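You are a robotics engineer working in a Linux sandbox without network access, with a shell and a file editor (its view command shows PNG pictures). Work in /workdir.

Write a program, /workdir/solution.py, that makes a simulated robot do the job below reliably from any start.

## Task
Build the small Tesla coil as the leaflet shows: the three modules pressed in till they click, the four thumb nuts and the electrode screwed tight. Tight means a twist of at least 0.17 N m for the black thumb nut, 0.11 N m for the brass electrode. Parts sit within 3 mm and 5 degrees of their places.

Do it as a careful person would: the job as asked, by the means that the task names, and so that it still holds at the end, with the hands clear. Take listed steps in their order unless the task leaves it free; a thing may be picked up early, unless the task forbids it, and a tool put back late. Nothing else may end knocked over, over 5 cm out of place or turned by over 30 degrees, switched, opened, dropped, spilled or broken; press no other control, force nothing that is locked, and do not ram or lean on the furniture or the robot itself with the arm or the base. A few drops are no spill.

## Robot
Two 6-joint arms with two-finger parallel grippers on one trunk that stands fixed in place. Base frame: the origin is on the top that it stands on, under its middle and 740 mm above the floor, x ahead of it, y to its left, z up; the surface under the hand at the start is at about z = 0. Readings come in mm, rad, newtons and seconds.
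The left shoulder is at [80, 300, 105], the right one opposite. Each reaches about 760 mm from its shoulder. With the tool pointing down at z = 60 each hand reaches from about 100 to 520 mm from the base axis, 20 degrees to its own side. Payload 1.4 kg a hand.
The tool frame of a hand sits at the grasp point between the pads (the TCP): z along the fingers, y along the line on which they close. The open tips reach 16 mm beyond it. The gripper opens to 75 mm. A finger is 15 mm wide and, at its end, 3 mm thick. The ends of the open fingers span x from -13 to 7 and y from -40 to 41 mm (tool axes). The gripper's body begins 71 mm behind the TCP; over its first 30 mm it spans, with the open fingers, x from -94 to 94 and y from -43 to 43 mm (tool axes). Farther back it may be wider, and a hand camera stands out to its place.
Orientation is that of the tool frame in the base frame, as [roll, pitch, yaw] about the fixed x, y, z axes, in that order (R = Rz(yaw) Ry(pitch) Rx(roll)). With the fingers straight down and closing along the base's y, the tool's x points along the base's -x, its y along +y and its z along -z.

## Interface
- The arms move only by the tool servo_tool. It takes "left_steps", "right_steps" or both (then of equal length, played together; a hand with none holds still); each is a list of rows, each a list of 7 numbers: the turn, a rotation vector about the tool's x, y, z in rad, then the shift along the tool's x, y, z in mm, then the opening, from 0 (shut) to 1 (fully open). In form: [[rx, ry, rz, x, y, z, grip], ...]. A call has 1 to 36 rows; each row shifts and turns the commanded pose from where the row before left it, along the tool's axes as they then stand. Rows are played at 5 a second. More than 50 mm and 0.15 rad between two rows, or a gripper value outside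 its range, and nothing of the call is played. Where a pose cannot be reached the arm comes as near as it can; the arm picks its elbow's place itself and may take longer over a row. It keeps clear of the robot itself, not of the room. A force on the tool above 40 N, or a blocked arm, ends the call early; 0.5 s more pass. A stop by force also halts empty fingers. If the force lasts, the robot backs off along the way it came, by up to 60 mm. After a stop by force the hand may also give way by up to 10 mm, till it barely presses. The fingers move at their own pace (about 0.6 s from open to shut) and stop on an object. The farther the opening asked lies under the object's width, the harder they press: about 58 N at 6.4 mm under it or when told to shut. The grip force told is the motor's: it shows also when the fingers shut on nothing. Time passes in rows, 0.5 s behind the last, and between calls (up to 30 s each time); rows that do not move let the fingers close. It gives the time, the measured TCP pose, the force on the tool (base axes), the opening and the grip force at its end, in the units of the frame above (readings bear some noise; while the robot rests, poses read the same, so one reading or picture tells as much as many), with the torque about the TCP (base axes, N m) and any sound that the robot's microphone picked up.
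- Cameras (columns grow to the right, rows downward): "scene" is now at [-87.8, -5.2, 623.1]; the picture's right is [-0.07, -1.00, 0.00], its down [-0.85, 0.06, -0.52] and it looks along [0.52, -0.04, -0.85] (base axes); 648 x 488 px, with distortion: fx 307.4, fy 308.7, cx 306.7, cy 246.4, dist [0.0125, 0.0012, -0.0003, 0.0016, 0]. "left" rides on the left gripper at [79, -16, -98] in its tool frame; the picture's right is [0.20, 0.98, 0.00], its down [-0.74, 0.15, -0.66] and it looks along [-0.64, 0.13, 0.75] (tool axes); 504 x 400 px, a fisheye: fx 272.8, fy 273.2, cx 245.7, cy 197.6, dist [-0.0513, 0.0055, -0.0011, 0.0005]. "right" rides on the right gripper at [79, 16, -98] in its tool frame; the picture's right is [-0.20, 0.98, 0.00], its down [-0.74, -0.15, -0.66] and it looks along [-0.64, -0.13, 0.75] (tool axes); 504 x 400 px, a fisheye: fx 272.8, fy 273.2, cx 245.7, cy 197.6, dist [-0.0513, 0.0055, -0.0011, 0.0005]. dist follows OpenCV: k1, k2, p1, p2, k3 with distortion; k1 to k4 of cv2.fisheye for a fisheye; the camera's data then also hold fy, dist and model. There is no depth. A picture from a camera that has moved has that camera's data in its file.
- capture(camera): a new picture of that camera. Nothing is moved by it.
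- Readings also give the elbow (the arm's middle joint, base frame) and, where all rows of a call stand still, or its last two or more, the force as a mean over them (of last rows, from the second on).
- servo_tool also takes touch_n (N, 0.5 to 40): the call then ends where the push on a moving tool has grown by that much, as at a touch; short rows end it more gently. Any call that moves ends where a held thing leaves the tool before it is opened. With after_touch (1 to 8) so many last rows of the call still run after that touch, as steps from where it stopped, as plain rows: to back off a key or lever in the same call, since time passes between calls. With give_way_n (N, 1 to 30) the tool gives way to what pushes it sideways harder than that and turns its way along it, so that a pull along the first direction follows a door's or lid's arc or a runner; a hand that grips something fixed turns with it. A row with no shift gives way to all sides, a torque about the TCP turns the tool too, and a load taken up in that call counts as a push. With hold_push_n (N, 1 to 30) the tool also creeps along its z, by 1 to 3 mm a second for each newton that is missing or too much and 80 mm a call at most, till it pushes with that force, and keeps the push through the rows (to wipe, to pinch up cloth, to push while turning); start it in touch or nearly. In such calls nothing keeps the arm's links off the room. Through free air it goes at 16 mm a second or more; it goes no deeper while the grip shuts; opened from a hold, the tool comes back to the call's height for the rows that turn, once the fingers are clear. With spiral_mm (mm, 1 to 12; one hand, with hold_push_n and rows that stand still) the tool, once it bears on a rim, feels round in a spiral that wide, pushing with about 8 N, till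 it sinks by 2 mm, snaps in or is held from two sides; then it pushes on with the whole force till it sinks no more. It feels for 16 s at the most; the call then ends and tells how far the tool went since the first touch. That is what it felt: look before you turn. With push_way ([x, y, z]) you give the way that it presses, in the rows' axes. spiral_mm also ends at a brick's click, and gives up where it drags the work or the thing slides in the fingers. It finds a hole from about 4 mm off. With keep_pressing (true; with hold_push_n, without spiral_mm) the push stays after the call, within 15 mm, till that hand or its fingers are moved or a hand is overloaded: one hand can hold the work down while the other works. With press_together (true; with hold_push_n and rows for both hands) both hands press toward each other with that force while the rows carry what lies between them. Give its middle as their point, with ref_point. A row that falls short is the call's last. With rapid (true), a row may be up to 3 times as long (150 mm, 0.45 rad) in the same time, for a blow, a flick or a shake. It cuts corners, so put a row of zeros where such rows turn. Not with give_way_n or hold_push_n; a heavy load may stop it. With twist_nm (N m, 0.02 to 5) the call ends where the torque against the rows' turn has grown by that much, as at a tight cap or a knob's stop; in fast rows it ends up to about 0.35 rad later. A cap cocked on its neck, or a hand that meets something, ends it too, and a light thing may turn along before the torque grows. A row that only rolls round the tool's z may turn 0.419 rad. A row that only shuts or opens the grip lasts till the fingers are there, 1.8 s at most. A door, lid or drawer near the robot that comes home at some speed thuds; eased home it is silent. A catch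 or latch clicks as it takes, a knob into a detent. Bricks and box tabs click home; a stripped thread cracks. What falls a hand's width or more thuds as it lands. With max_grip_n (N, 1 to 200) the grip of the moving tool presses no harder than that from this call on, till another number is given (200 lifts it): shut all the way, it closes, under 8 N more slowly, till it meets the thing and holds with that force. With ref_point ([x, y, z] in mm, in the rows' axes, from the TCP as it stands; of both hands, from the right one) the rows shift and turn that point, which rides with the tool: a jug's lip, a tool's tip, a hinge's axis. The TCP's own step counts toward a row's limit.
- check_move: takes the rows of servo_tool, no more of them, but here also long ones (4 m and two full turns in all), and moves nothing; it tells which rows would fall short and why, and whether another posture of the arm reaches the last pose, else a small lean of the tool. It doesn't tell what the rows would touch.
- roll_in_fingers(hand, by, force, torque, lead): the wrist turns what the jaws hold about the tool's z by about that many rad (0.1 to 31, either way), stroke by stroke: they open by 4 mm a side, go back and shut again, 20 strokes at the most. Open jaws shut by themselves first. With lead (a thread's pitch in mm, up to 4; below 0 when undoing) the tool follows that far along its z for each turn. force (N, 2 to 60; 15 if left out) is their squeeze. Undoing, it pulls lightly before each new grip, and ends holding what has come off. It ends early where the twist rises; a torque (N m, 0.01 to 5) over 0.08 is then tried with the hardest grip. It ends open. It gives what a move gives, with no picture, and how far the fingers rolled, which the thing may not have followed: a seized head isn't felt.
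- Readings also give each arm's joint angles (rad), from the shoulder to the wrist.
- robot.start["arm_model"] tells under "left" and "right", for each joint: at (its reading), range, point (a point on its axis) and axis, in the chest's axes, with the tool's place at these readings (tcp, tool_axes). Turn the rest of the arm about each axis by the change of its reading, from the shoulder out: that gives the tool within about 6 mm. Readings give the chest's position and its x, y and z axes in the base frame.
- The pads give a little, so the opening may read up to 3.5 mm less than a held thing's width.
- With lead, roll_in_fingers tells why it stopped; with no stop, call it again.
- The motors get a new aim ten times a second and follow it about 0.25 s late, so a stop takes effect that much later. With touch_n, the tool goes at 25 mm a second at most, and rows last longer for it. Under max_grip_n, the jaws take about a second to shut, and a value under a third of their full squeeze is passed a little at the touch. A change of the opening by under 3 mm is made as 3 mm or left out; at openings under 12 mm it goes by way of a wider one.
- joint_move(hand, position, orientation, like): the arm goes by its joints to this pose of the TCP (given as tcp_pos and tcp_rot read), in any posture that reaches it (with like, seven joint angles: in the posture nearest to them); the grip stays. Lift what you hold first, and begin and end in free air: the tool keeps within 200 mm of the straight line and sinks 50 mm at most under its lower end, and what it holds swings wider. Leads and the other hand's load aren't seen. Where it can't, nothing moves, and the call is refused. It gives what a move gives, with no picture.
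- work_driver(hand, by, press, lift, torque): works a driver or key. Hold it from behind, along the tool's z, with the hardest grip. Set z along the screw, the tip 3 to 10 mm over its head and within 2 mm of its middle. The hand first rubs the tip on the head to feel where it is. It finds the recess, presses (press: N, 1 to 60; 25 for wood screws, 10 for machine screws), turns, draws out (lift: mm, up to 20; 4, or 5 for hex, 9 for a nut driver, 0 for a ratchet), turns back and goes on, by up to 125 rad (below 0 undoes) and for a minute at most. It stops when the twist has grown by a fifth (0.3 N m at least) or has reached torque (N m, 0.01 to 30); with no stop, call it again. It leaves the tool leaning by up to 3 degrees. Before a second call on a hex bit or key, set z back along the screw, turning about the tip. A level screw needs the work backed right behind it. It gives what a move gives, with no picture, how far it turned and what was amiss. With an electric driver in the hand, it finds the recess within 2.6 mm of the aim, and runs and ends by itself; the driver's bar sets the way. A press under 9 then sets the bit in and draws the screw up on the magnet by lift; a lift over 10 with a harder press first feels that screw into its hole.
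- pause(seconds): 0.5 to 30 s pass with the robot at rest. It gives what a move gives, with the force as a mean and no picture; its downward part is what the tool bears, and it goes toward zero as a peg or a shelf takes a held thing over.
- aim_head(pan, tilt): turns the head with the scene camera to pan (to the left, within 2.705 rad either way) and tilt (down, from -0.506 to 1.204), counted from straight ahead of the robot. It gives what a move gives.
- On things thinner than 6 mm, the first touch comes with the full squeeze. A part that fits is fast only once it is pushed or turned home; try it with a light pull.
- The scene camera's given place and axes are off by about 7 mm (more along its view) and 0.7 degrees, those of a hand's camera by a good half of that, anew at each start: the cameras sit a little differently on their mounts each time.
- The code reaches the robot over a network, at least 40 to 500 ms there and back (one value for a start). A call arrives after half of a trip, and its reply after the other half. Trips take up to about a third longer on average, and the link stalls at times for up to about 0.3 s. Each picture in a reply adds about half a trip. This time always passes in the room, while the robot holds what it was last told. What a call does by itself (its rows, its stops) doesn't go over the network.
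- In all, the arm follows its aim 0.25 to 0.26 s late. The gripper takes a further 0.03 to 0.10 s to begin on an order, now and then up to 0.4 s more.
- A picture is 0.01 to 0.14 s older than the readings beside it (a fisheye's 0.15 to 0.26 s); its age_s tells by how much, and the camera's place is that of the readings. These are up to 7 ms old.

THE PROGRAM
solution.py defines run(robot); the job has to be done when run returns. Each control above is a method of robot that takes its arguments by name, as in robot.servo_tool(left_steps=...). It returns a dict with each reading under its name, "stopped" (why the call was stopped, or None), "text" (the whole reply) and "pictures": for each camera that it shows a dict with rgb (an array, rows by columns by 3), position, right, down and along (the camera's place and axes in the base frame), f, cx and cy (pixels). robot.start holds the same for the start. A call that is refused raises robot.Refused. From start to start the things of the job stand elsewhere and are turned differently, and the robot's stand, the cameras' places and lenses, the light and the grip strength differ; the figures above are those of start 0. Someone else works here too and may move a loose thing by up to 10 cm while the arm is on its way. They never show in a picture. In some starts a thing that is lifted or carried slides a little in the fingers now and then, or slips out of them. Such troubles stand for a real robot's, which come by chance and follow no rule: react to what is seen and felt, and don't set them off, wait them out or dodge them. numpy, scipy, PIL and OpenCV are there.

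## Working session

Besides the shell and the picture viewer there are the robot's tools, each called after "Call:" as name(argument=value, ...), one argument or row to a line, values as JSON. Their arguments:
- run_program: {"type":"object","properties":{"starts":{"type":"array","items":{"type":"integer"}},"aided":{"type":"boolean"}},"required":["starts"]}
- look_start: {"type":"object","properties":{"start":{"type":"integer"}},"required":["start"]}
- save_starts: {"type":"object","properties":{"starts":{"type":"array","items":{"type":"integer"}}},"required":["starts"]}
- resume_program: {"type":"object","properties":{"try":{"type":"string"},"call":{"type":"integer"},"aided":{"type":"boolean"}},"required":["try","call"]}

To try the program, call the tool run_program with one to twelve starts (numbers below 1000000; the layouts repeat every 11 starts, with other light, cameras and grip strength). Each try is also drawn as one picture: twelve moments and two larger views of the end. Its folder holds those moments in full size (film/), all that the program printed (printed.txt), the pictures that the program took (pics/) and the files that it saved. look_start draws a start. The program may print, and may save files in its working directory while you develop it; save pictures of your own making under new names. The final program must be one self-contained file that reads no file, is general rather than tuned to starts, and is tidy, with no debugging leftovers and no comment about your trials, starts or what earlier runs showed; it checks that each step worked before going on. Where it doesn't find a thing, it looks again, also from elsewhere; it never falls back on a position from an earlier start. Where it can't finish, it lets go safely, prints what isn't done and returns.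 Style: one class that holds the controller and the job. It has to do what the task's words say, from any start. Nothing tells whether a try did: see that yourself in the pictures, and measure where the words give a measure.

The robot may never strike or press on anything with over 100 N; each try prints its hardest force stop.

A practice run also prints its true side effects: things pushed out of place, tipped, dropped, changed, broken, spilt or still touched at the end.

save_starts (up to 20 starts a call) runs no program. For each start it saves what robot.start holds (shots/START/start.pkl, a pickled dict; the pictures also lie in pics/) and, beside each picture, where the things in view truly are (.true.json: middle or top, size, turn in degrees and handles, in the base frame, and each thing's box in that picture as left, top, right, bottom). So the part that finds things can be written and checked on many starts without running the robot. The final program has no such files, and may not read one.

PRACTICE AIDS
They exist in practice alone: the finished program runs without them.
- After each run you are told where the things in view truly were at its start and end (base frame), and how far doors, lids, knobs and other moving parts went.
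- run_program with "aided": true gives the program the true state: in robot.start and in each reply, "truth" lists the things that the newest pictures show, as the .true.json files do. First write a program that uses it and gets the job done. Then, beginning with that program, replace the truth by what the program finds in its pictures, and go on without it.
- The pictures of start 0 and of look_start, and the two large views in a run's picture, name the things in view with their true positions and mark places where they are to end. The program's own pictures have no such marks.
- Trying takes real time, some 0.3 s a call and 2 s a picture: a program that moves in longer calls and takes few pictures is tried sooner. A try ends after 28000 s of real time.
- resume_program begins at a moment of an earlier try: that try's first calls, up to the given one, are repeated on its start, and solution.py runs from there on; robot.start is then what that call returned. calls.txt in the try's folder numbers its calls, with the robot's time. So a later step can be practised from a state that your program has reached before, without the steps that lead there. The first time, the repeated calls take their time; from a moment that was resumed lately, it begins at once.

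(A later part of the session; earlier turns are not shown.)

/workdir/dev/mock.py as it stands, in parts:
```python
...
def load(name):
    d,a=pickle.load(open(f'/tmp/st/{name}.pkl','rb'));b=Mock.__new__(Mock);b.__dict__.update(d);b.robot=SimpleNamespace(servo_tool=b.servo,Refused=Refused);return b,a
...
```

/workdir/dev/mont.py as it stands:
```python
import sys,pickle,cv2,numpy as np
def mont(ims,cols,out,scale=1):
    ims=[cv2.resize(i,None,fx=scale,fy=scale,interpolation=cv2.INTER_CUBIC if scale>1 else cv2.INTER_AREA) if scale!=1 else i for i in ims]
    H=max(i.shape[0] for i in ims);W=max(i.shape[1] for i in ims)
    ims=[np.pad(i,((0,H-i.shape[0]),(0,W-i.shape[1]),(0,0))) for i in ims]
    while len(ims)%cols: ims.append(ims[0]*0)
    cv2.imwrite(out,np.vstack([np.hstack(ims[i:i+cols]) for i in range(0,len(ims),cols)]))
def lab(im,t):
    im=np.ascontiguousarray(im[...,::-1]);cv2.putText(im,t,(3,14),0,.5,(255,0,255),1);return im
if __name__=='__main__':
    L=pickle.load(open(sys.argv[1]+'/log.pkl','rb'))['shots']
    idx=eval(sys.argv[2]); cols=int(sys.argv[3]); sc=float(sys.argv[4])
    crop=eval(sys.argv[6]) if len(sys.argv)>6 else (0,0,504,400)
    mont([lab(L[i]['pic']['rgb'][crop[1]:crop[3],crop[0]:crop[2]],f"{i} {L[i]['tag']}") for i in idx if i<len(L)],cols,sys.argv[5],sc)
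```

```bash
cd /workdir; cat dev/src/f_screw.py; cat dev/dev.py; cat dev/multi.py; cat dev/relook.py; cat dev/lg.sh; cat dev/ed.py
```

```text
    # ------------------------------------------------------------ screwing

    def plan_steadying(self, hand, name):
        """The tool's pose in the secondary's frame from which a hand holds it under the toroid."""
        obstacles, best = self.obstacles(hand, name) + [(TABLE_TOP, np.eye(4), 0)], (np.inf, None)
        for yaw, height, lean in product(np.arange(0, 6.28, np.pi / 18), (42, 48), np.radians((84, 89))):
            tool = flat(0, 0, height) @ tool_turn(yaw, lean) @ flat(0, 0, -10)
            ends = [self.angles(hand, self.pose(name) @ tool @ flat(0, 0, -back)) for back in np.linspace(0, STAND_OFF, 4)]
            room = min(joint_room(self.arms[hand], angles) for angles in ends)
            cost = 0.1 / room + 0.3 * abs(ends[0][4])
            if room > 0.04 and cost < best[0]:
                least, own = np.min([self.clearance(hand, angles, obstacles, 60) for angles in ends], axis=0)
                cost += 10 / least + max(20 - own, 0) / 5 if least > 1 else np.inf
                best = min(best, (cost, tool), key=lambda option: option[0])
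        if best[1] is None:
            raise RuntimeError(f"the {hand} hand cannot hold the {name}")
        return best[1]

    def steady(self, hand, name):
        """Holds the secondary from the side, for it would turn with the electrode."""
        tool = self.plan_steadying(hand, name)
        self.arms[hand].opening = 60.0
        self.travel(hand, self.pose(name) @ tool @ flat(0, 0, -STAND_OFF))
        for back, tolerance in ((42, 2.5), (0, 1.8), (0, 1.2)):
            self.confirm(hand, name)
            self.settle(hand, self.pose(name) @ tool @ flat(0, 0, -back), tolerance, touch_n=15)
        self.follow(hand, [], opening=0, max_grip_n=30)
        self.check_grip(hand, name, KINDS[name].widths[0])
        self.loosen(name, (0.5, 0.5, 0.3, 0.02, 0.02, 0))

    def back_away(self, hand):
        self.glide(hand, self.pose(hand) @ flat(0, 0, -STAND_OFF), opening=60)

    def plan_strokes(self, name, seat, hands):
        """The hand, the grip and the longest run of spins through which it can turn a thing on its seat."""
        pose, spins, options = self.seat_pose(seat), np.arange(2 * np.pi, -2 * np.pi, -np.pi / 24), []

        def longest(free):
            runs = [[k for k, _ in run] for good, run in groupby(enumerate(free), lambda entry: entry[1]) if good]
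            return max(runs, key=len, default=[])

        for hand, grip in product(hands, grips(seat.kind)):
            ends = [[self.angles(hand, pose @ flat(0, 0, height, spin) @ grip.tool) for height in (0, 10)] for spin in spins[:48]] * 2
            run = longest([min(joint_room(self.arms[hand], angles) for angles in pair) > 0.06 for pair in ends])
            options.append((len(run) / (1 + grip.cost), hand, grip, run, ends))
        best = SimpleNamespace(worth=0)
        for most, hand, grip, run, ends in sorted(options, key=lambda option: -option[0]):
            if most > best.worth:
                obstacles = [(body, at, extra * 0.5) for body, at, extra in self.obstacles(hand, name, parked=len(hands) > 1)]
                rooms = [self.clearance(hand, ends[k][0], obstacles, grip.width + 12) for k in run]
                run = [run[k] for k in longest([least > 0 and own > 15 for least, own in rooms])]
                if len(run) / (1 + grip.cost) > best.worth:
                    best = SimpleNamespace(worth=len(run) / (1 + grip.cost), hand=hand, grip=grip, spins=spins[run])
        if best.worth < 2:
            raise RuntimeError(f"no hand can turn the {name}")
        best.back = flat(0, 0, KINDS[seat.kind].tips - self.body(name).high[2] - 18)
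        best.entry = max(best.spins, key=lambda spin: min(0.3, joint_room(
            self.arms[best.hand], self.angles(best.hand, self.over_thread(name, seat, best.grip, spin) @ best.back))))
        return best

    def over_thread(self, name, seat, grip, spin):
        """The tool's pose that grips a thing on its thread, spun about that."""
        return self.seat_pose(seat) @ flat(0, 0, max(self.offset(name, seat)[2], 0), spin) @ grip.tool

    def turn_tight(self, name, seat, plan):
        """Turns a thing down its thread, stroke by stroke, till it holds against the seat's twist."""
        hand, grip, (first, last), thing = plan.hand, plan.grip, plan.spins[[0, -1]], self.things[name]

        def spin_now():
            spin = yaw_of(inverse(self.seat_pose(seat)) @ self.pose(hand) @ inverse(grip.tool))
            return (first + last) / 2 + wrap(spin - (first + last) / 2)

        def sweep(spin, stride, **options):
            spins = np.linspace(spin_now(), spin, int(abs(spin - spin_now()) / stride) + 2)[1:]
            poses = [self.over_thread(name, seat, grip, spin) for spin in spins]
            return self.follow(hand, [self.reading_for(hand, pose) for pose in poses], 140.0, rapid=True, **options)

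        snug = False
        for stroke in range(int(2 * np.pi * (seat.thread + 2) / PITCH / (first - last)) + 6):
            sweep(first, 0.4, opening=grip.width + 14)
            if stroke % 3 == 0 or snug:
                self.loosen(name, (0.1, 0.1, 0.4, 0, 0, 0))
                self.look(hand, name)
                self.settle(hand, self.over_thread(name, seat, grip, first), 1.8)
            if snug:
                reply = sweep(max(first - 0.7, last), 0.025, opening=0, max_grip_n=200, twist_nm=seat.twist)
            else:
                reply = sweep(last, 0.3, opening=0, max_grip_n=35, twist_nm=0.15 + 0.15 * seat.twist)
            self.check_grip(hand, name, grip.width)
            thing.local[2, 3] = max(thing.local[2, 3] - (first - spin_now()) * PITCH / (2 * np.pi), seat.local[2, 3])
            stiff, twist = "torque" in (reply["stopped"] or ""), reply[hand + "_moment"][2]
            thing.done = snug and (stiff or twist > seat.twist + 0.05) and self.offset(name, seat)[2] < seat.thread / 2 + 0.7
            if thing.done:
                break
            snug = stiff or twist > 0.14
        sweep(plan.entry, 0.4, opening=grip.width + 14)
        self.glide(hand, self.pose(hand) @ plan.back)
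        if not thing.done:
            raise RuntimeError(f"the {name} does not get tight")

    def screw(self, seat):
        """Screws the thing on a seat tight."""
        name = self.on_seat(seat)
        plan = self.plan_strokes(name, seat, HANDS)
        hand, other, loose_parent = plan.hand, HANDS[plan.hand == "left"], seat.parent == "secondary"
        self.park(other)
        self.arms[hand].opening = plan.grip.width + 14
        if loose_parent:
            self.travel(hand, self.over_thread(name, seat, plan.grip, plan.entry) @ plan.back)
            self.steady(other, seat.parent)
            plan = self.plan_strokes(name, seat, [hand])
        self.travel(hand, self.over_thread(name, seat, plan.grip, plan.entry) @ plan.back)
        self.confirm(hand, name)
        self.settle(hand, self.over_thread(name, seat, plan.grip, plan.entry), 1.8, touch_n=15)
        self.turn_tight(name, seat, plan)
        if loose_parent:
            self.back_away(other)

    # ------------------------------------------------------------ the job

    def free_hands(self):
        """Opens the fingers, unless they carry something, and draws the hands back a little."""
        for hand, arm in self.arms.items():
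            pose = self.pose(hand)
            if pose[2, 3] < 300 and pose[2, 2] > -0.25 and not arm.held:
                self.back_away(hand)
            elif pose[2, 3] < 300:
                opening = None if arm.held else max(arm.opening, self.readings[hand + "_width"] + 14 * (arm.opening == 0))
                self.glide(hand, raised(pose, 25), opening=opening)

    def attempt(self, action, *arguments):
        """Runs an action, and frees the hands if it meets a setback. Tells whether it went well."""
        try:
            action(*arguments)
            return True
        except (RuntimeError, self.robot.Refused) as setback:
            self.report(f"Setback: {setback}.")
        with suppress(RuntimeError, self.robot.Refused):
            self.free_hands()
        return False

    def report(self, text):
        print(text)

    def to_do(self):
        """The seats that are not done, in the leaflet's order."""
        return [seat for seat in SEATS if not (self.on_seat(seat) and self.things[self.on_seat(seat)].done)]

    def empty_hands(self):
        for hand, arm in self.arms.items():
            if arm.held:
                self.put_down(hand)

    def advance(self):
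        """Goes on with the job from wherever it stands."""
        self.survey()
        self.empty_hands()
        while seats := self.to_do():
            (self.screw if self.on_seat(seats[0]) else self.fill)(seats[0])

    def withdraw(self):
        self.empty_hands()
        for hand in HANDS:
            self.park(hand)

    def build(self):
        self.raise_hands()
        left = []  # how many seats were not done at each setback
        while not self.attempt(self.advance):
            left.append(len(self.to_do()))
            if len(left) - left.index(min(left)) > 6:
                break
        any(self.attempt(self.withdraw) for _ in range(3))
        undone = [f"{seat.kind} not {'tight' if self.on_seat(seat) else 'in place'}" for seat in self.to_do()]
        self.report("Not done: " + ", ".join(undone) + "." if undone else "The coil is built.")


def run(robot):
    CoilBuilder(robot).build()
"""Development wrapper: logging, overlays, checkpoints."""
import sys,os,pickle,time,copy,traceback
sys.path.insert(0,'/workdir/dev')
import coil
from coil import *
from tdet import overlay,NM
np.set_printoptions(precision=1,suppress=True,linewidth=200)
def f(v,d=1): return '['+' '.join(f'{x:.{d}f}' for x in v)+']'
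def g6(s): return f(s[:3])+f(np.degrees(s[3:]))
class Cap(BaseException): pass
class Spy:
    calls,minutes=1100,62
    def __init__(s,robot,n=0): s.r=robot;s.n=n;s.start=robot.start;s.Refused=robot.Refused;s.pic=None;s.truth=None;s.t0=time.time()
    def __getattr__(s,k):
        fn=getattr(s.r,k)
        def call(**a):
            if s.n>s.calls or time.time()-s.t0>60*s.minutes: raise Cap('cap')
            s.n+=1;r=fn(**a)
            if k=='capture': s.pic=r['pictures'][a['camera']];s.truth=r.get('truth')
            return r
        return call
class Dev(CoilBuilder):
    most_setbacks=7
    def log(s,*a):
        with open('log.txt','a') as o: print(f'#{s.robot.n} t{s.readings["time_s"]:.0f}',*a,file=o)
    def command(s,control,**a):
        hs=[h for h in HANDS if h+'_steps' in a or a.get('hand')==h];before={h:s.reading(h) for h in hs}
        try: return super().command(control,**a)
        finally:
          r=s.robot.last if hasattr(type(s.robot),'last') else s.readings
          for h in hs:
            want=before[h]
            for row in a.get(h+'_steps',[]): want=want@frame(row[3:6],row[:3])
            opts={k:v for k,v in a.items() if 'steps' not in k and k not in('push_way','hand')}
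            odd=[k for k in r if not k.startswith(('left_','right_')) and k not in('text','pictures','truth','time_s','chest position','chest axes','head pan, tilt','arm_model')]
            extra={k[-22:]:(r[k][:110] if isinstance(r[k],str) else r[k]) for k in odd if not k.startswith('stopped in') and 'joints allow' not in k and r[k] is not None}
            s.log(control[:5],h[0],len(a.get(h+'_steps',[])),opts or '','d',g6(gap(s.reading(h),before[h])),'miss',f(gap(s.reading(h),want)[:3]),'F',f(r[h+'_force'],0),'M',f(r[h+'_moment'],2),'w',r[h+'_width'],'g',r[h+'_grasp_force'],extra or '')
          s.readings={k:v for k,v in s.readings.items() if k not in odd}
    def capture(s,camera):
        v=super().capture(camera);s.cur=(v,camera);s.sights=[];s.before=s.state()
        return v
    def state(s):
        d={k:v for k,v in s.__dict__.items() if k not in('robot','cur','before','sights')}
        d['readings']={k:v for k,v in d['readings'].items() if k not in('pictures','text','truth')}
        d['arms']={h:SimpleNamespace(**{k:v for k,v in a.__dict__.items() if k not in('slope','key','pose','fingers','bulk')}) for h,a in d['arms'].items()}
        return pickle.dumps(d)
    def fit(s,view,camera,name,*a):
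        t=super().fit(view,camera,name,*a)
        if t is not None: s.sights.append(f"{name[:3]}{name[-1] if name[-1].isdigit() else ''}{'~W' if a else ''}{'' if t.good else '!NO'} m{t.match:.2f} n{t.count:.0f} s{t.strain:.1f} {f(t.step[:3])}{f(np.degrees(t.step[3:])) if len(s.sights)<4 else ''}")
        return t
    def keep(s,names=()):
        v,cam=s.cur;os.makedirs('looks',exist_ok=True)
        pickle.dump(dict(state=s.before,pic=s.robot.pic,cam=cam,names=names,after=s.state(),truth=s.robot.truth),open(f'looks/{s.robot.n:04d}.pkl','wb'))
        s.log('LOOK',cam,*names,':',' | '.join(s.sights))
    def study(s,view,camera,*names):
        r=super().study(view,camera,*names);s.keep(names);return r
    def check_table(s):
        super().check_table();s.sights=[x for x in s.sights if 'NO' in x];s.keep()
    def search_missing(s,view,camera):
        m=s.missing();r=super().search_missing(view,camera)
        if m: s.sights=[];s.keep();s.log('SEARCH missing',s.missing(),'found',[(n,f(s.pose(n)[:3,3],0)) for n in m if n not in s.missing()] if len(m)<5 else '')
    def plan(s,*a,**k):
        t=time.time();p=super().plan(*a,**k)
        s.log('PLAN',a[0],p and (p.hand,f'{p.cost:.1f}','lean',round(np.degrees(np.arccos(-p.grip.tool[2,2]))),'w',p.grip.width,f(np.degrees(s.angles(p.hand,p.take@p.grip.tool)),0),f(np.degrees(s.angles(p.hand,p.put@p.grip.tool)),0)),f'{time.time()-t:.1f}s');return p
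    def report(s,text):
        s.log(text);print(f'#{s.robot.n}',text)
        if text.startswith('Setback'):
            s.most_setbacks-=1
            if s.most_setbacks<0: raise Cap('setbacks')
    def lower(s,hand,seat):
        n=s.arms[hand].held;o=f(s.offset(n,seat));r=super().lower(hand,seat);s.log('LOWER',n,o,'->',f(s.offset(n,seat)),'tilt',f(np.degrees(turn_of(inverse(s.seat_pose(seat))@spun_like(n,s.pose(n),s.seat_pose(seat))))),r);return r
    def plan_strokes(s,*a):
        p=super().plan_strokes(*a);s.log('STROKES',a[0],p.hand,'lean',round(np.degrees(np.arccos(-p.grip.tool[2,2]))),f(np.degrees(p.spins[[0,-1]]),0));return p
    def done(s,what,seat):
        n=s.on_seat(seat);tr=''
        if n and s.robot.truth: tr=sorted(truth(s,kind_of(n)),key=lambda t:np.linalg.norm(t[0][:2]-s.pose(n)[:2,3]))[:1]
        s.checkpoint(f"{what} {seat.step} {n} {f(s.offset(n,seat))} real {(time.time()-s.robot.t0)/60:.1f}min {tr}")
    def fill(s,seat): super().fill(seat);s.done('fill',seat)
    def screw(s,seat): super().screw(seat);s.done('screw',seat)
    def checkpoint(s,tag):
        open(f'ck_{s.robot.n}.pkl','wb').write(s.state());s.log('=====',tag)
    def go(s,fn=None):
        try: (fn or s.build)()
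        except Cap as c: print('CAP',c);s.log('CAP',c)
        print(f'calls {s.robot.n} sim {s.readings["time_s"]:.0f}s real {(time.time()-s.robot.t0)/60:.1f}min')
def restore(data,robot=None):
    b=Dev.__new__(Dev);b.__dict__.update(pickle.loads(data));b.robot=robot;b.sights=[];b.most_setbacks=7
    b.__dict__.setdefault('barred',[]);filled=b.__dict__.pop('filled',{})
    for t in b.things.values(): t.__dict__.setdefault('step',None);t.__dict__.setdefault('done',False)
    for k,n in filled.items(): b.things[n].step=k;b.things[n].done=True
    for h,side in zip(HANDS,(1,-1)): b.arms[h].bulk=wrist_and_camera(side);b.arms[h].fingers=fingers(round(b.readings[h+'_width'],1));b.arms[h].__dict__.setdefault('outlooks',0)
    return b
def begin(robot,resume=None):
    if resume is None: return Dev(Spy(robot))
    ck=f'/workdir/runs/{resume[0]}/ck_{resume[1]}.pkl'
    b=restore(open(ck,'rb').read() if os.path.exists(ck) else pickle.load(open(f'/workdir/runs/{resume[0]}/looks/{resume[1]:04d}.pkl','rb'))['after'],Spy(robot,resume[1]))
    b.readings.update({k:v for k,v in robot.start.items() if k.startswith(('left_','right_','time'))});return b

def truth(b,kind):
    return [(t['centre'],t.get('yaw'),{k:v for k,v in t.items() if k not in('name','centre','yaw','size','box')}) for t in b.robot.truth or [] if NM.get(t['name'])==kind]
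def tail(n=30,w=260):
    print(''.join(l[:w].rstrip()+'\n' for l in open('log.txt').readlines()[-n:]))
"""multi.py cols scale crop RUN:call[:r|:a] ... (r = redo with the present code, a = no overlay)"""
from relook import *
ims=[];sc=float(sys.argv[2]);crop=eval(sys.argv[3])
for a in sys.argv[4:]:
    run,n,*m=a.split(':');n=int(n)
    if m==['r']: b,D=relook(run,n);print(a,' | '.join(b.sights)[:250])
    else: D=pickle.load(open(f"{glob.glob('runs/'+run+'*')[0]}/looks/{n:04d}.pkl",'rb'));b=restore(D['after'])
    im=overlay(b,make_view(D['pic']),D['cam'],sc,['none'] if m==['a'] else None)
    if crop: im=np.ascontiguousarray(im[int(crop[1]*sc):int(crop[3]*sc),int(crop[0]*sc):int(crop[2]*sc)])
    cv2.putText(im,a,(3,16),0,.6,(0,255,255),2);ims.append(im)
mont(ims,int(sys.argv[1]),'v/a.png')
"""relook.py RUN "[calls]" cols scale crop: redo looks offline with the present code"""
from dev import *
from mont import mont
import glob
def relook(run,n):
    D=pickle.load(open(f"{glob.glob('runs/'+run+'*')[0]}/looks/{n:04d}.pkl",'rb'));b=restore(D['state'],Spy(SimpleNamespace(start=None,Refused=None,capture=lambda camera:{'pictures':{camera:D['pic']}})))
    Dev.keep=lambda s,names=():None;b.look(D['cam'],*D['names']);return b,D
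if __name__=='__main__':
    ims=[];sc=float(sys.argv[4]);crop=eval(sys.argv[5]) if len(sys.argv)>5 else None
    for n in eval(sys.argv[2]):
        b,D=relook(sys.argv[1],n);print(n,' | '.join(b.sights)[:330]);im=overlay(b,b.cur[0],D['cam'],sc)
        if crop: im=np.ascontiguousarray(im[int(crop[1]*sc):int(crop[3]*sc),int(crop[0]*sc):int(crop[2]*sc)])
        cv2.putText(im,f'{n}',(3,16),0,.6,(0,255,255),2);ims.append(im)
    mont(ims,int(sys.argv[3]),'v/a.png')
#!/bin/bash
# lg.sh RUN [pattern]: digest of a log
grep -E "${2:-PLAN|STROKES|LOWER|=====|Setback|Error}" /workdir/runs/$1*/log.txt -h | cut -c1-${3:-330}
def sub(path,old,new):
    s=open(path).read(); assert s.count(old)==1,(path,old[:60],s.count(old)); open(path,'w').write(s.replace(old,new))
def between(path,a,b,new):
    s=open(path).read(); i=s.index(a); j=s.index(b,i) if b else len(s); open(path,'w').write(s[:i]+new+s[j:])
A,B,C,D,E,F=[f'/workdir/dev/src/{n}.py' for n in 'a_vis b_parts c_filter d_motion e_job f_screw'.split()]
```

```bash
cd /workdir; python3 dev/multi.py 2 1.6 None 028_start3:60 028_start3:66 028_start3:70 028_start3:66:a; sed -n '/#5[5-9] /,/#8[0-9] /p' runs/028_start3/log.txt | cut -c1-330 | head -60
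```

```text
#55 t116 servo r 3 {'hold_push_n': 28, 'spiral_mm': 3} d [-0.4 -1.2 -7.3][-0.1 -0.6 -0.0] miss [-0.4 -1.2 -7.3] F [-0 2 8] M [-0.05 0.14 -0.01] w 21.1 g 53.1 {'stopped': 'stopped in row 3 (right hand): it sank and bears again, or is held from two sides; the commanded pose is now t', ' since the first touch': [-0.3, 0.0, -6.3], '
#55 t116 LOWER tank [0.0 0.4 11.9] -> [1.8 0.6 -1.0] tilt [0.5 -0.3 0.2] True
#56 t118 servo r 3  d [-2.2 -2.1 34.4][-0.3 0.5 -0.0] miss [-2.3 -1.5 -4.5] F [-1 0 -2] M [0.00 -0.03 -0.01] w 36.1 g 0.0 
#57 t118 LOOK right tank : rig m0.60 n99 s0.4 [-0.0 -0.0 -0.0][0.0 -0.0 -0.0] | tan m0.49 n47 s0.8 [0.2 -0.3 -0.8][0.0 0.0 0.0] | bas m0.45 n645 s2.6 [0.4 -0.7 -0.2][-0.1 0.0 -0.2] | sec m0.80 n63 s3.2 [-0.3 -0.9 0.1][0.0 -0.0 -0.1] | rac m0.50 n20 s0.4 [0.1 0.1 0.1] | dri m0.63 n37 s0.5 [0.1 -0.0 -0.1]
#57 t118 ===== fill 1 tank [-0.1 -0.2 0.3] real 4.0min 
#58 t118 LOOK scene : bri!NO m0.22 n168 s1.4 [9.4 -10.9 0.1] | bri!NO m0.23 n168 s1.5 [-9.8 11.0 -0.0]
#58 t118 PLAN bridge ('right', '1.4', 'lean', 0, 'w', 30, '[79 -1 114 69 2 -34]', '[24 7 101 73 2 110]') 0.4s
#59 t126 servo r 11  d [-198.7 108.1 -8.8][0.7 -0.8 18.9] miss [0.1 -2.4 2.2] F [0 0 1] M [-0.06 0.01 0.07] w 52.0 g 0.0 
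#60 t126 LOOK right bridge : rig m0.81 n116 s0.4 [0.0 0.0 -0.0][-0.0 -0.0 -0.0] | bri!NO m0.21 n257 s1.0 [-2.9 9.3 -0.1][0.1 0.0 -0.0] | bri~W!NO m0.20 n254 s0.3 [2.2 -5.2 0.0][0.0 -0.0 0.4] | bas m0.55 n228 s3.4 [0.8 2.2 1.6][0.2 -0.2 0.0] | rac!NO m0.12 n72 s0.0 [0.0 0.0 0.0]
#60 t126 Setback: the bridge is not where it was.
#61 t129 servo r 3  d [0.3 1.3 23.8][0.0 0.0 0.0] miss [-0.0 1.3 -1.2] F [0 -1 -2] M [0.02 -0.03 0.00] w 52.0 g 0.0 
#62 t136 servo r 32  d [160.3 -204.7 310.1][74.5 -48.2 -94.1] miss [-0.2 -2.5 -3.5] F [0 1 -3] M [0.00 -0.02 -0.01] w 52.0 g 0.2 
#63 t136 LOOK scene : 
#63 t136 SEARCH missing [] found [('bridge', '[127 -101 0]')]
#64 t136 LOOK scene : bri!NO m0.22 n168 s1.5 [-4.7 12.6 -0.1] | bri!NO m0.24 n168 s0.0 [-0.2 0.1 0.0]
#64 t136 PLAN bridge ('right', '1.5', 'lean', 10, 'w', 30, '[78 -7 118 62 -4 -34]', '[34 10 95 70 -7 -60]') 0.3s
#65 t148 servo r 31  d [-166.6 221.3 -331.9][-64.5 41.9 98.0] miss [4.1 5.3 3.8] F [-0 0 1] M [-0.02 0.02 -0.02] w 52.0 g 0.0 
#66 t148 LOOK right bridge : rig m0.79 n104 s0.3 [0.0 -0.0 0.0][-0.0 -0.0 0.0] | bri m0.26 n251 s0.7 [5.2 -1.3 -0.1][0.1 0.0 1.3] | bri~W m0.26 n247 s0.6 [6.6 -0.8 -0.1][0.1 0.0 1.5] | bas m0.48 n137 s3.6 [0.7 3.0 1.2][0.3 -0.2 0.1] | rac!NO m0.08 n89 s0.1 [0.0 -0.0 0.0]
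#67 t150 servo r 2 {'touch_n': 15} d [0.7 -8.6 -17.5][-0.9 0.4 1.6] miss [-0.3 -1.2 -0.6] F [0 3 1] M [-0.04 -0.02 -0.02] w 52.0 g 0.1 
#68 t150 LOOK right bridge : rig m0.78 n100 s0.3 [0.0 0.0 0.0][-0.0 -0.0 -0.0] | bri m0.27 n256 s1.0 [0.6 0.9 -0.1][0.1 0.0 -0.1] | bri~W m0.26 n262 s0.4 [0.7 1.0 -0.1][0.1 0.0 -0.3] | bas m0.45 n124 s0.7 [0.1 -0.1 0.2][0.1 -0.0 -0.0] | rac!NO m0.07 n83 s0.0 [-0.0 0.0 -0.0]
#69 t153 servo r 2 {'touch_n': 15} d [1.8 2.4 -24.3][0.7 0.0 -0.2] miss [1.2 0.5 0.1] F [-1 -1 1] M [-0.03 -0.03 -0.03] w 52.0 g 0.1 
#70 t153 LOOK right bridge : rig m0.78 n119 s0.4 [0.0 0.0 0.0][-0.0 -0.0 -0.0] | bri m0.36 n313 s1.4 [-0.4 0.6 -0.4][-0.2 -0.1 -0.1] | bri~W m0.37 n315 s1.5 [-0.6 0.8 -0.7][-0.2 -0.1 -0.2] | bas m0.42 n80 s0.7 [0.2 -0.1 0.2][0.0 -0.0 -0.0] | rac!NO m0.05 n80 s0.1 [-0.0 0.0 -0.0]
#71 t155 servo r 1 {'touch_n': 15} d [-1.7 -1.1 -1.7][0.1 -0.2 0.4] miss [-0.0 -1.0 -1.2] F [1 2 1] M [-0.06 0.04 0.04] w 52.0 g 0.1 
#72 t156 servo r 1 {'touch_n': 15} d [-0.7 2.2 1.7][-0.2 0.2 -0.5] miss [-0.7 1.2 0.5] F [-1 -3 -2] M [0.04 -0.03 0.03] w 52.0 g 0.2 
#73 t157 servo r 1 {'touch_n': 15} d [0.5 -1.2 -0.6][-0.1 -0.0 -0.2] miss [-0.2 -0.0 -0.1] F [0 1 1] M [-0.02 0.00 -0.01] w 52.0 g 0.1 
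#74 t158 servo r 1 {'max_grip_n': 200} d [-0.3 0.0 0.0][-0.1 -0.0 0.0] miss [-0.3 0.0 0.0] F [0 -0 -0] M [-0.02 -0.01 -0.01] w 29.4 g 52.9 
#75 t159 servo r 2  d [0.7 -2.5 37.7][-0.0 0.1 0.1] miss [0.4 -2.4 -1.3] F [-0 -0 -2] M [0.03 0.00 0.02] w 29.4 g 52.8 
#76 t163 servo r 17  d [148.8 -15.9 144.8][16.9 -14.9 -14.6] miss [-53.5 32.3 131.4] F [1 0 0] M [-0.03 0.00 -0.02] w 0.0 g 25.8 {'stopped': 'stopped in row 8 (right hand): the held thing left the tool; the commanded pose is now the measured one'}
#76 t163 Setback: the bridge slipped out of the fingers.
#77 t165 servo r 3  d [0.3 -0.5 25.0][0.1 -0.1 0.1] miss [0.2 -0.4 0.2] F [-2 -2 -3] M [0.06 -0.03 0.00] w 14.0 g 0.1 
#78 t170 servo r 21  d [18.7 -190.2 172.8][57.0 -25.1 -78.5] miss [0.7 2.0 -1.4] F [1 2 -2] M [-0.04 0.01 -0.05] w 14.0 g 0.0 
#79 t170 LOOK scene : 
#79 t170 SEARCH missing ['bridge'] found []
#80 t174 servo l 8  d [-45.9 -137.2 1.5][-0.6 0.0 -39.9] miss [-0.5 -1.4 -1.3] F [0 0 -4] M [0.02 0.03 -0.02] w 74.9 g 0.0 
```

View /workdir/v/a.png

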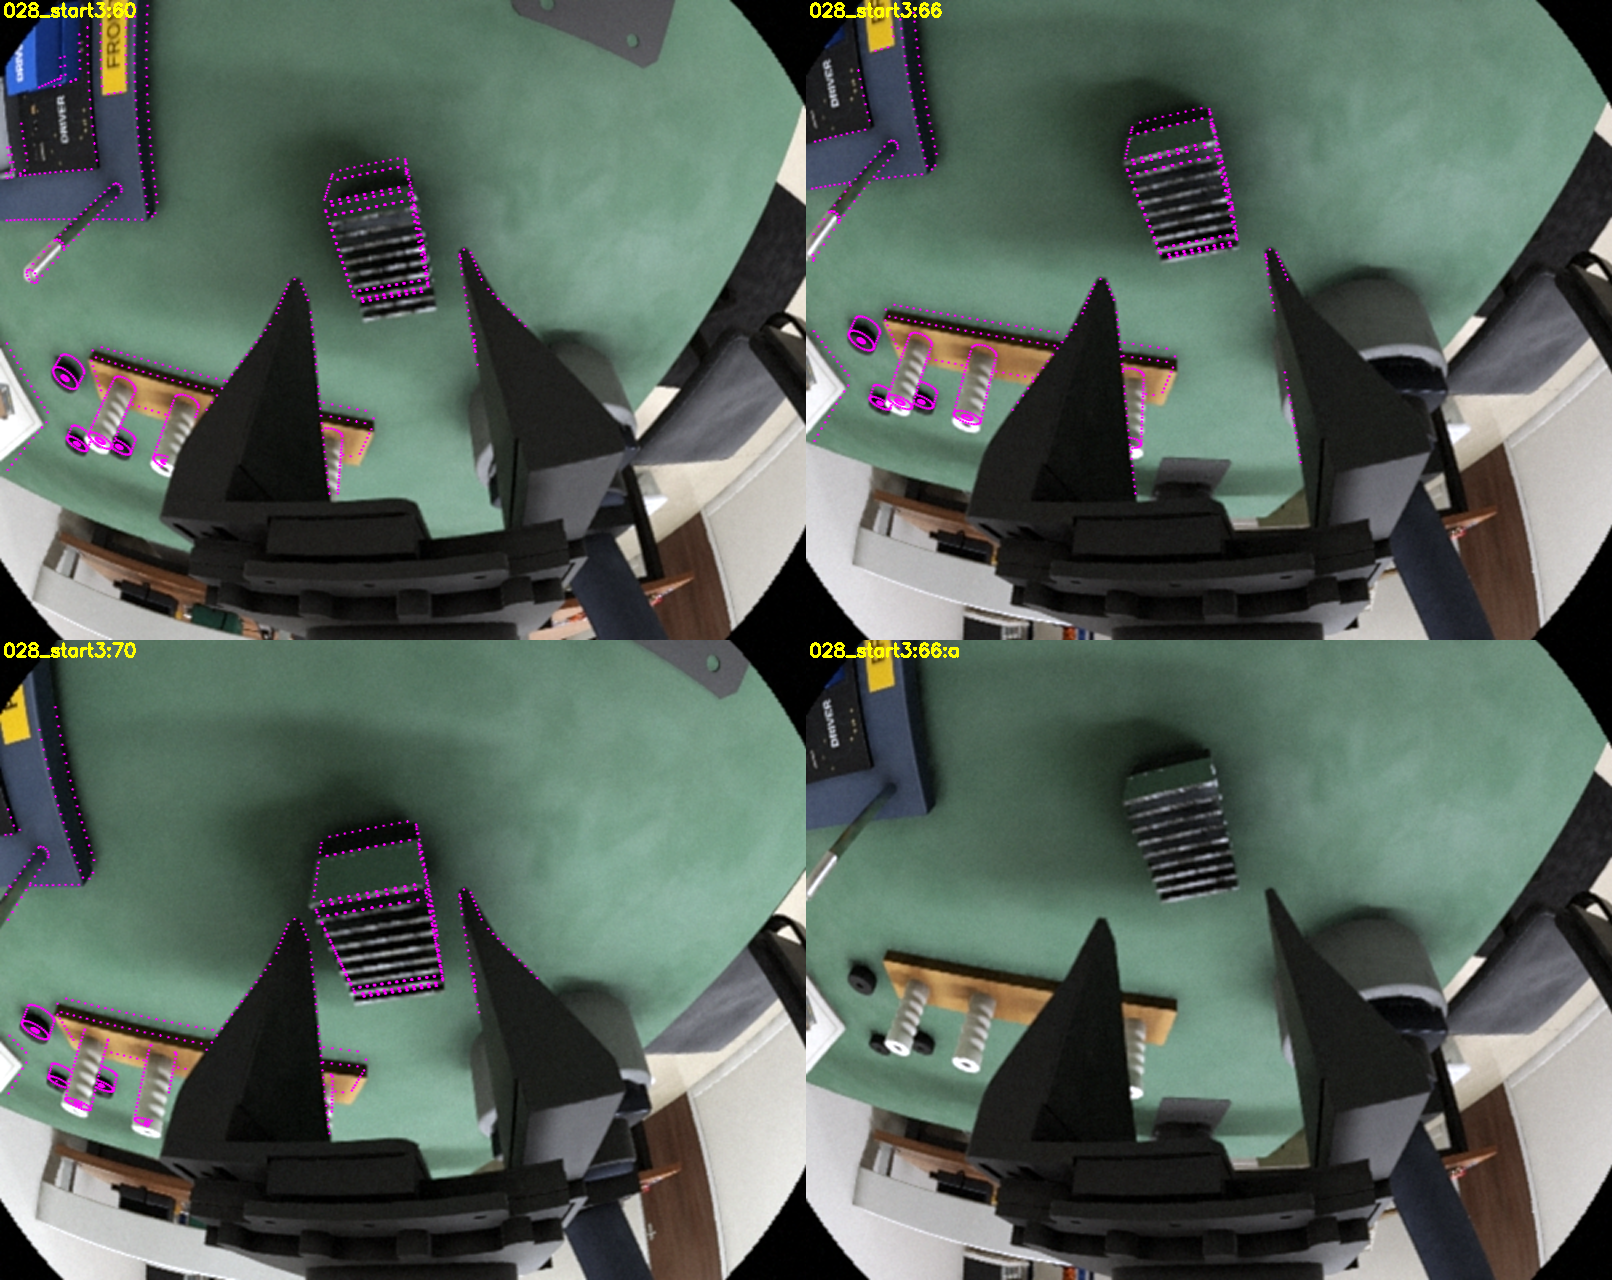

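```bash
cd /workdir; grep -l "left the tool" runs/*/log.txt runs/*/calls.txt runs/*/printed.txt 2>/dev/null; grep -h -B3 -A1 "left the tool" runs/028_start2/log.txt | cut -c1-300; ls runs/028_start2; head -5 runs/028_start2/calls.txt; for s in 2 3 4 5; do echo == $s; grep -E "Setback|SEARCH" runs/028_start$s/log.txt | cut -c1-200 | head -14; done
```

```text
runs/015_start1/log.txt
runs/017_start1/log.txt
runs/028_start2/log.txt
runs/028_start3/log.txt
runs/015_start1/printed.txt
#509 t1083 LOOK right collar : rig m0.75 n163 s0.4 [-0.0 -0.0 0.0][-0.0 0.0 -0.0] | col m0.54 n143 s0.3 [0.1 -0.2 -0.1][-0.0 0.0 -0.0] | col~W m0.54 n143 s0.2 [0.1 -0.3 -0.1][-0.0 0.0 -0.0]
#510 t1085 servo r 1 {'max_grip_n': 200} d [-1.7 -0.1 -0.2][-0.2 0.4 0.4] miss [-1.7 -0.1 -0.2] F [-2 1 8] M [0.10 0.04 -0.01] w 20.2 g 55.9 
#511 t1086 servo r 2  d [0.8 -1.7 30.7][-0.1 -0.5 -0.4] miss [1.0 -1.4 -1.8] F [-1 2 -3] M [-0.08 -0.01 -0.02] w 20.2 g 56.4 
#512 t1089 servo r 27  d [131.3 51.2 108.1][-3.0 -3.7 45.4] miss [-12.9 -316.1 -98.6] F [-2 0 -3] M [0.02 -0.02 -0.05] w 0.0 g 43.5 {'stopped': 'stopped in row 10 (right hand): the held thing left the tool; the commanded pose is now the measured one', 'heard': 'thud'}
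#512 t1089 Setback: the collar slipped out of the fingers.
calls.txt
ck_104.pkl
ck_132.pkl
ck_157.pkl
ck_180.pkl
ck_203.pkl
ck_223.pkl
ck_256.pkl
ck_275.pkl
ck_313.pkl
ck_372.pkl
ck_39.pkl
ck_407.pkl
ck_426.pkl
ck_460.pkl
ck_480.pkl
ck_502.pkl
ck_541.pkl
ck_575.pkl
ck_593.pkl
ck_64.pkl
ck_84.pkl
film
film.png
log.txt
looks
pics
printed.txt
solution.py
1 3.8 s servo_tool
2 3.9 s capture
3 17.9 s servo_tool
4 20.2 s servo_tool
5 20.3 s capture
== 2
#2 t4 SEARCH missing ['collar'] found 
#5 t20 SEARCH missing ['collar'] found []
#8 t28 SEARCH missing ['collar'] found []
#11 t36 SEARCH missing [] found [('collar', '[154 -429 -0]')]
#317 t691 Setback: the nut 1 is not where it was.
#320 t698 SEARCH missing [] found [('nut 1', '[182 281 -0]')]
#333 t720 Setback: the base is not where it was.
#336 t728 SEARCH missing ['base'] found []
#339 t737 SEARCH missing [] found [('base', '[295 -71 0]')]
#512 t1089 Setback: the collar slipped out of the fingers.
#515 t1094 SEARCH missing [] found [('collar', '[253 -397 -0]')]
#684 t1376 Setback: the electrode does not get tight.
== 3
#2 t4 SEARCH missing [] found 
#60 t126 Setback: the bridge is not where it was.
#63 t136 SEARCH missing [] found [('bridge', '[127 -101 0]')]
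#76 t163 Setback: the bridge slipped out of the fingers.
#79 t170 SEARCH missing ['bridge'] found []
#82 t177 SEARCH missing ['bridge'] found []
#85 t186 SEARCH missing [] found [('bridge', '[-28 -278 0]')]
#86 t186 Setback: no hand can take a bridge to its place.
#87 t186 Setback: no hand can take a bridge to its place.
#91 t221 Setback: the bridge is not where it was.
#94 t228 SEARCH missing [] found [('bridge', '[331 36 0]')]
#97 t238 Setback: the bridge is not where it was.
#100 t245 SEARCH missing [] found [('bridge', '[329 38 0]')]
#103 t255 Setback: the bridge is not where it was.
== 4
#2 t4 SEARCH missing [] found 
#340 t852 Setback: the nut 1 does not go in.
#486 t1175 Setback: the secondary is not where it was.
#489 t1181 SEARCH missing ['secondary'] found []
#492 t1187 SEARCH missing ['secondary'] found []
#495 t1195 SEARCH missing ['secondary'] found []
#498 t1202 SEARCH missing ['secondary'] found []
#500 t1207 SEARCH missing ['secondary'] found []
#502 t1210 SEARCH missing ['secondary'] found []
#504 t1218 SEARCH missing ['secondary'] found []
#506 t1224 SEARCH missing ['secondary'] found []
#508 t1230 SEARCH missing ['secondary'] found []
#510 t1235 SEARCH missing ['secondary'] found []
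#513 t1247 SEARCH missing ['secondary'] found []
== 5
#2 t4 SEARCH missing [] found 
#173 t376 Setback: the base is not where it was.
#176 t386 SEARCH missing [] found [('base', '[272 -76 -0]')]
#378 t834 Setback: the nut 1 is not where it was.
#382 t846 SEARCH missing [] found [('nut 1', '[226 -160 73]')]
#671 t1398 Setback: the electrode does not get tight.
```

```bash
cd /workdir; for s in 2 4 5; do echo == $s; grep -E "=====" runs/028_start$s/log.txt | cut -c1-90; done; grep -h "~W m" runs/028_start*/log.txt | wc -l
```

```text
== 2
#39 t87 ===== fill 0 driver [0.0 -0.1 0.5] real 2.6min 
#64 t134 ===== fill 1 tank [-0.1 -0.0 1.3] real 4.2min 
#84 t167 ===== fill 2 bridge [0.0 -0.1 0.9] real 5.5min 
#104 t198 ===== fill 3 insulator 3 [-0.0 -0.0 -0.2] real 6.8min 
#132 t259 ===== fill 4 insulator 4 [0.1 0.1 1.3] real 9.2min 
#157 t324 ===== fill 5 insulator 1 [-0.1 -0.2 0.2] real 11.8min 
#180 t384 ===== fill 6 insulator 2 [-0.2 0.1 0.7] real 14.1min 
#203 t417 ===== fill 7 deck [0.1 -0.1 0.9] real 15.2min 
#223 t446 ===== fill 8 nut 4 [0.2 0.1 6.2] real 16.1min 
#256 t541 ===== screw 8 nut 4 [0.1 0.1 0.0] real 20.0min 
#275 t571 ===== fill 9 nut 2 [-0.0 0.0 5.6] real 21.0min 
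#313 t677 ===== screw 9 nut 2 [-0.2 -0.2 0.6] real 25.2min 
#372 t785 ===== fill 10 nut 3 [0.1 -0.0 6.1] real 28.9min 
#407 t884 ===== screw 10 nut 3 [0.0 0.2 0.0] real 33.0min 
#426 t915 ===== fill 11 nut 1 [-0.1 0.1 5.3] real 33.9min 
#460 t1005 ===== screw 11 nut 1 [-0.3 -0.1 -0.0] real 37.6min 
#480 t1041 ===== fill 12 primary [-0.1 -0.1 0.5] real 38.6min 
#502 t1070 ===== fill 13 secondary [0.0 -0.1 -2.2] real 39.5min 
#541 t1134 ===== fill 14 collar [0.2 -0.0 3.9] real 41.5min 
#575 t1194 ===== fill 15 toroid [0.1 0.1 3.1] real 44.6min 
#593 t1226 ===== fill 16 electrode [0.1 0.0 5.7] real 45.8min 
== 4
#35 t88 ===== fill 0 driver [-0.0 0.0 0.2] real 2.8min 
#57 t144 ===== fill 1 tank [-0.0 0.4 1.7] real 4.7min 
#78 t196 ===== fill 2 bridge [-0.1 -0.1 0.6] real 6.9min 
#100 t258 ===== fill 3 insulator 4 [-0.1 0.1 1.0] real 9.2min 
#125 t319 ===== fill 4 insulator 3 [-0.1 0.0 0.8] real 11.5min 
#148 t380 ===== fill 5 insulator 1 [0.3 -0.1 -0.3] real 13.9min 
#172 t443 ===== fill 6 insulator 2 [0.1 0.1 0.1] real 16.3min 
#193 t477 ===== fill 7 deck [-0.0 -0.4 0.4] real 17.5min 
#213 t511 ===== fill 8 nut 4 [-0.1 0.0 6.8] real 18.7min 
#247 t612 ===== screw 8 nut 4 [-0.0 0.2 0.0] real 22.9min 
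#266 t644 ===== fill 9 nut 3 [0.0 0.0 6.0] real 23.9min 
#300 t751 ===== screw 9 nut 3 [0.0 0.1 0.0] real 28.0min 
#371 t891 ===== fill 10 nut 1 [-0.0 0.0 5.9] real 33.8min 
#401 t984 ===== screw 10 nut 1 [0.2 -0.2 -0.0] real 37.6min 
#426 t1023 ===== fill 11 nut 2 [-0.0 0.1 5.8] real 38.9min 
#460 t1129 ===== screw 11 nut 2 [0.1 -0.1 0.4] real 42.9min 
#483 t1170 ===== fill 12 primary [0.2 -0.0 -0.1] real 44.2min 
== 5
#33 t76 ===== fill 0 driver [-0.0 -0.0 0.4] real 2.4min 
#55 t118 ===== fill 1 tank [0.0 0.1 -0.5] real 3.8min 
#81 t170 ===== fill 2 bridge [-0.2 -0.9 0.2] real 5.7min 
#104 t215 ===== fill 3 insulator 4 [-0.0 -0.0 -0.4] real 7.3min 
#130 t277 ===== fill 4 insulator 3 [-0.1 0.0 0.0] real 9.8min 
#157 t346 ===== fill 5 insulator 2 [0.2 0.1 0.3] real 12.4min 
#212 t460 ===== fill 6 insulator 1 [-0.1 -0.1 -0.6] real 16.9min 
#234 t493 ===== fill 7 deck [0.2 -0.2 0.6] real 18.0min 
#254 t526 ===== fill 8 nut 3 [0.0 0.0 6.2] real 19.0min 
#290 t634 ===== screw 8 nut 3 [-0.2 0.0 0.7] real 23.3min 
#323 t690 ===== fill 9 nut 4 [-0.2 0.3 6.0] real 25.6min 
#357 t791 ===== screw 9 nut 4 [-0.3 0.0 -0.0] real 29.8min 
#416 t944 ===== screw 10 nut 1 [-0.2 0.1 0.0] real 35.5min 
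#436 t974 ===== fill 11 nut 2 [-0.1 0.3 5.9] real 36.4min 
#476 t1082 ===== screw 11 nut 2 [-0.2 -0.0 0.4] real 40.5min 
#496 t1117 ===== fill 12 primary [0.2 0.2 0.3] real 41.5min 
#519 t1146 ===== fill 13 secondary [0.0 -0.1 -2.9] real 42.5min 
#541 t1194 ===== fill 14 collar [0.2 -0.1 3.8] real 45.0min 
#561 t1224 ===== fill 15 toroid [0.3 0.1 3.1] real 46.1min 
#581 t1255 ===== fill 16 electrode [0.0 0.2 5.8] real 47.1min 
244
```

```bash
cd /workdir; cat > dev/tsec.py <<'E'
from dev import *
import glob
from mont import mont
ims=[]
for p in sorted(glob.glob('runs/028_start4/looks/*.pkl')):
    D=pickle.load(open(p,'rb'))
    if D['cam']!='scene': continue
    n=int(p[-8:-4])
    if n>490: break
    im=np.ascontiguousarray(D['pic']['rgb'][40:330,150:600]);cv2.putText(im,str(n),(3,16),0,.6,(0,255,255),2);ims.append((n,im))
print([n for n,_ in ims])
mont([im for n,im in ims][-9:],3,'v/a.png')
E
python3 dev/tsec.py; sed -n '/^#48[3-6] /p' runs/028_start4/log.txt | cut -c1-300
```

```text
[2, 12, 36, 58, 79, 101, 126, 149, 173, 194, 248, 301, 351, 402, 461, 484, 489]
#483 t1170 LOOK right primary : rig m0.54 n129 s0.2 [-0.0 -0.0 0.0][0.0 0.0 -0.0] | pri m0.65 n149 s1.1 [-0.7 -0.1 -0.2][-0.0 -0.0 -0.0] | dec m0.54 n244 s1.3 [-0.4 0.1 0.1][0.0 0.0 0.1] | bas m0.75 n52 s0.5 [-0.0 0.1 -0.0][-0.0 -0.0 -0.0] | rac m0.62 n104 s0.5 [-0.0 -0.1 -0.2] | sec!NO m0.06 n32 s0
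#483 t1170 ===== fill 12 primary [0.2 -0.0 -0.1] real 44.2min 
#484 t1170 LOOK scene : 
#484 t1170 PLAN secondary ('right', '1.5', 'lean', 30, 'w', 37.5, '[13 3 97 51 -5 -6]', '[30 -19 99 71 -4 -4]') 0.4s
#485 t1175 servo r 11  d [134.8 -46.1 47.3][15.0 -27.7 -15.8] miss [1.0 -2.0 1.4] F [4 1 2] M [-0.05 0.07 -0.05] w 59.8 g 0.0 
#486 t1175 LOOK right secondary : rig m0.81 n133 s0.1 [-0.0 -0.0 0.0][-0.0 0.0 0.0] | sec!NO m0.13 n143 s2.5 [-0.3 7.7 0.1][0.0 0.0 0.0] | sec~W!NO m0.20 n139 s1.5 [-4.4 21.2 -0.1][0.0 0.0 0.0] | dec m0.79 n17 s0.2 [-0.1 -0.0 -0.0][-0.0 0.0 0.0] | bas m0.77 n14 s0.1 [-0.0 -0.0 -0.0] | tor m0.56 n61 
#486 t1175 Setback: the secondary is not where it was.
```

View /workdir/v/a.png

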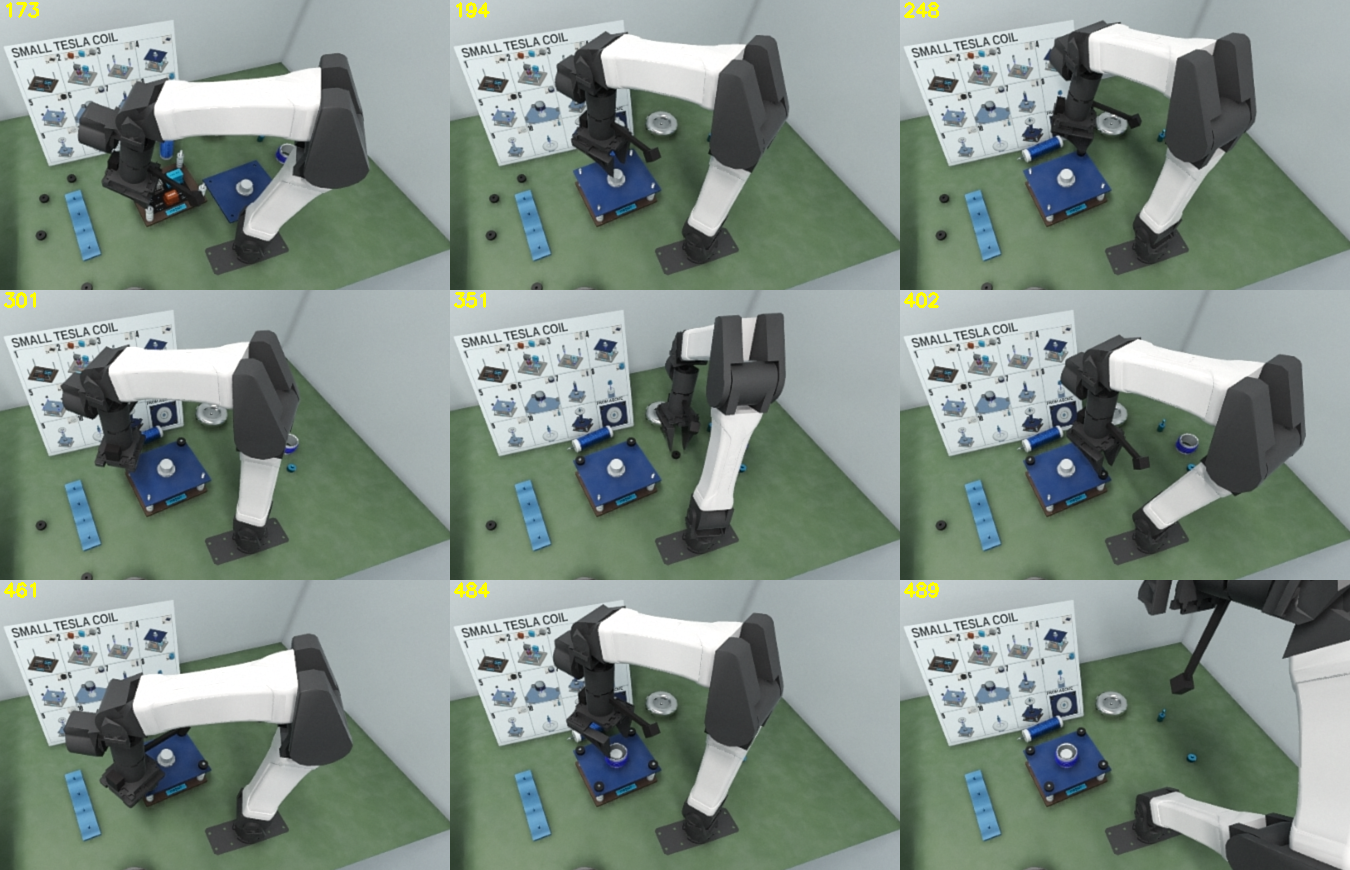

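```bash
cd /workdir; sed -n '/^#17[3-9] /p;/^#1[89][0-9] /p;/^#2[0-4][0-9] /p' runs/028_start4/log.txt | grep -E "thud|sec|STROK|PLAN" | sed -E 's/^(#[0-9]+ t[0-9]+ [A-Za-z]+ [a-z]+ [a-z0-9 ]*).*(sec[^|]*).*/\1 ... \2/' | cut -c1-200; grep -h thud runs/028_start*/log.txt | cut -c1-250
```

```text
#173 t443 PLAN deck ('right', '0.7', 'lean', 0, 'w', 31.4, '[-14 -9 122 69 -1 -48]', '[32 8 90 83 -1 -4]') 0.4s
#184 t463 LOOK right base deck  ... sec m0.35 n70 s0.3 [-0.0 0.1 -0.1] 
#186 t465 LOOK right base deck  ... sec m0.35 n67 s0.8 [-0.1 -0.3 -0.0][0.0 -0.0 -0.0] 
#188 t467 LOOK right base deck  ... sec m0.42 n67 s0.8 [-0.0 -0.3 0.1][0.0 -0.0 -0.0] 
#193 t477 LOOK right deck  ... sec m0.48 n64 s0.3 [-0.0 0.2 -0.1][0.0 -0.0 0.0] 
#194 t477 PLAN nut 4 ('right', '1.8', 'lean', 20, 'w', 24.4, '[47 47 48 66 -2 -3]', '[13 -3 102 62 -4 -7]') 1.1s
#204 t499 LOOK right base nut 4  ... sec m0.50 n68 s0.6 [-0.0 -0.2 -0.1] 
#206 t501 LOOK right base nut 4  ... sec m0.43 n59 s1.5 [-0.0 0.4 0.1] 
#209 t504 LOOK right base nut 4  ... sec m0.38 n59 s0.7 [0.0 -0.2 -0.1] 
#213 t511 LOOK right nut 4  ... sec m0.49 n116 s0.5 [0.1 0.0 0.1] 
#213 t511 STROKES nut 4 right lean 10 [210 -15]
#215 t516 LOOK right nut 4  ... sec m0.69 n100 s1.7 [-0.2 0.5 -0.0] 
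#218 t521 LOOK right nut 4  ... sec m0.54 n280 s2.0 [-0.4 0.3 -0.8] 
#225 t545 LOOK right nut 4  ... sec m0.55 n276 s1.7 [-0.3 0.6 -0.5] 
#232 t569 LOOK right nut 4  ... sec!NO m0.01 n284 s0.0 [-0.0 0.0 -0.0] 
#240 t594 LOOK right nut 4  ... sec!NO m0.01 n284 s0.1 [0.0 -0.0 0.0] 
#244 t602 LOOK right nut 4  ... sec!NO m0.01 n282 s0.0 [-0.0 0.0 -0.0] 
#248 t612 LOOK scene  ... sec!NO m0.00 n16 s0.0 [0.0 0.0 -0.0][-0.0 0.0 0.0]
#248 t612 PLAN nut 3 ('left', '1.5', 'lean', 20, 'w', 24.4, '[-26 7 107 45 -2 0]', '[-56 34 53 71 -2 0]') 1.0s
#512 t1089 servo r 27  d [131.3 51.2 108.1][-3.0 -3.7 45.4] miss [-12.9 -316.1 -98.6] F [-2 0 -3] M [0.02 -0.02 -0.05] w 0.0 g 43.5 {'stopped': 'stopped in row 10 (right hand): the held thing left the tool; the commanded pose is now the measured one'
```

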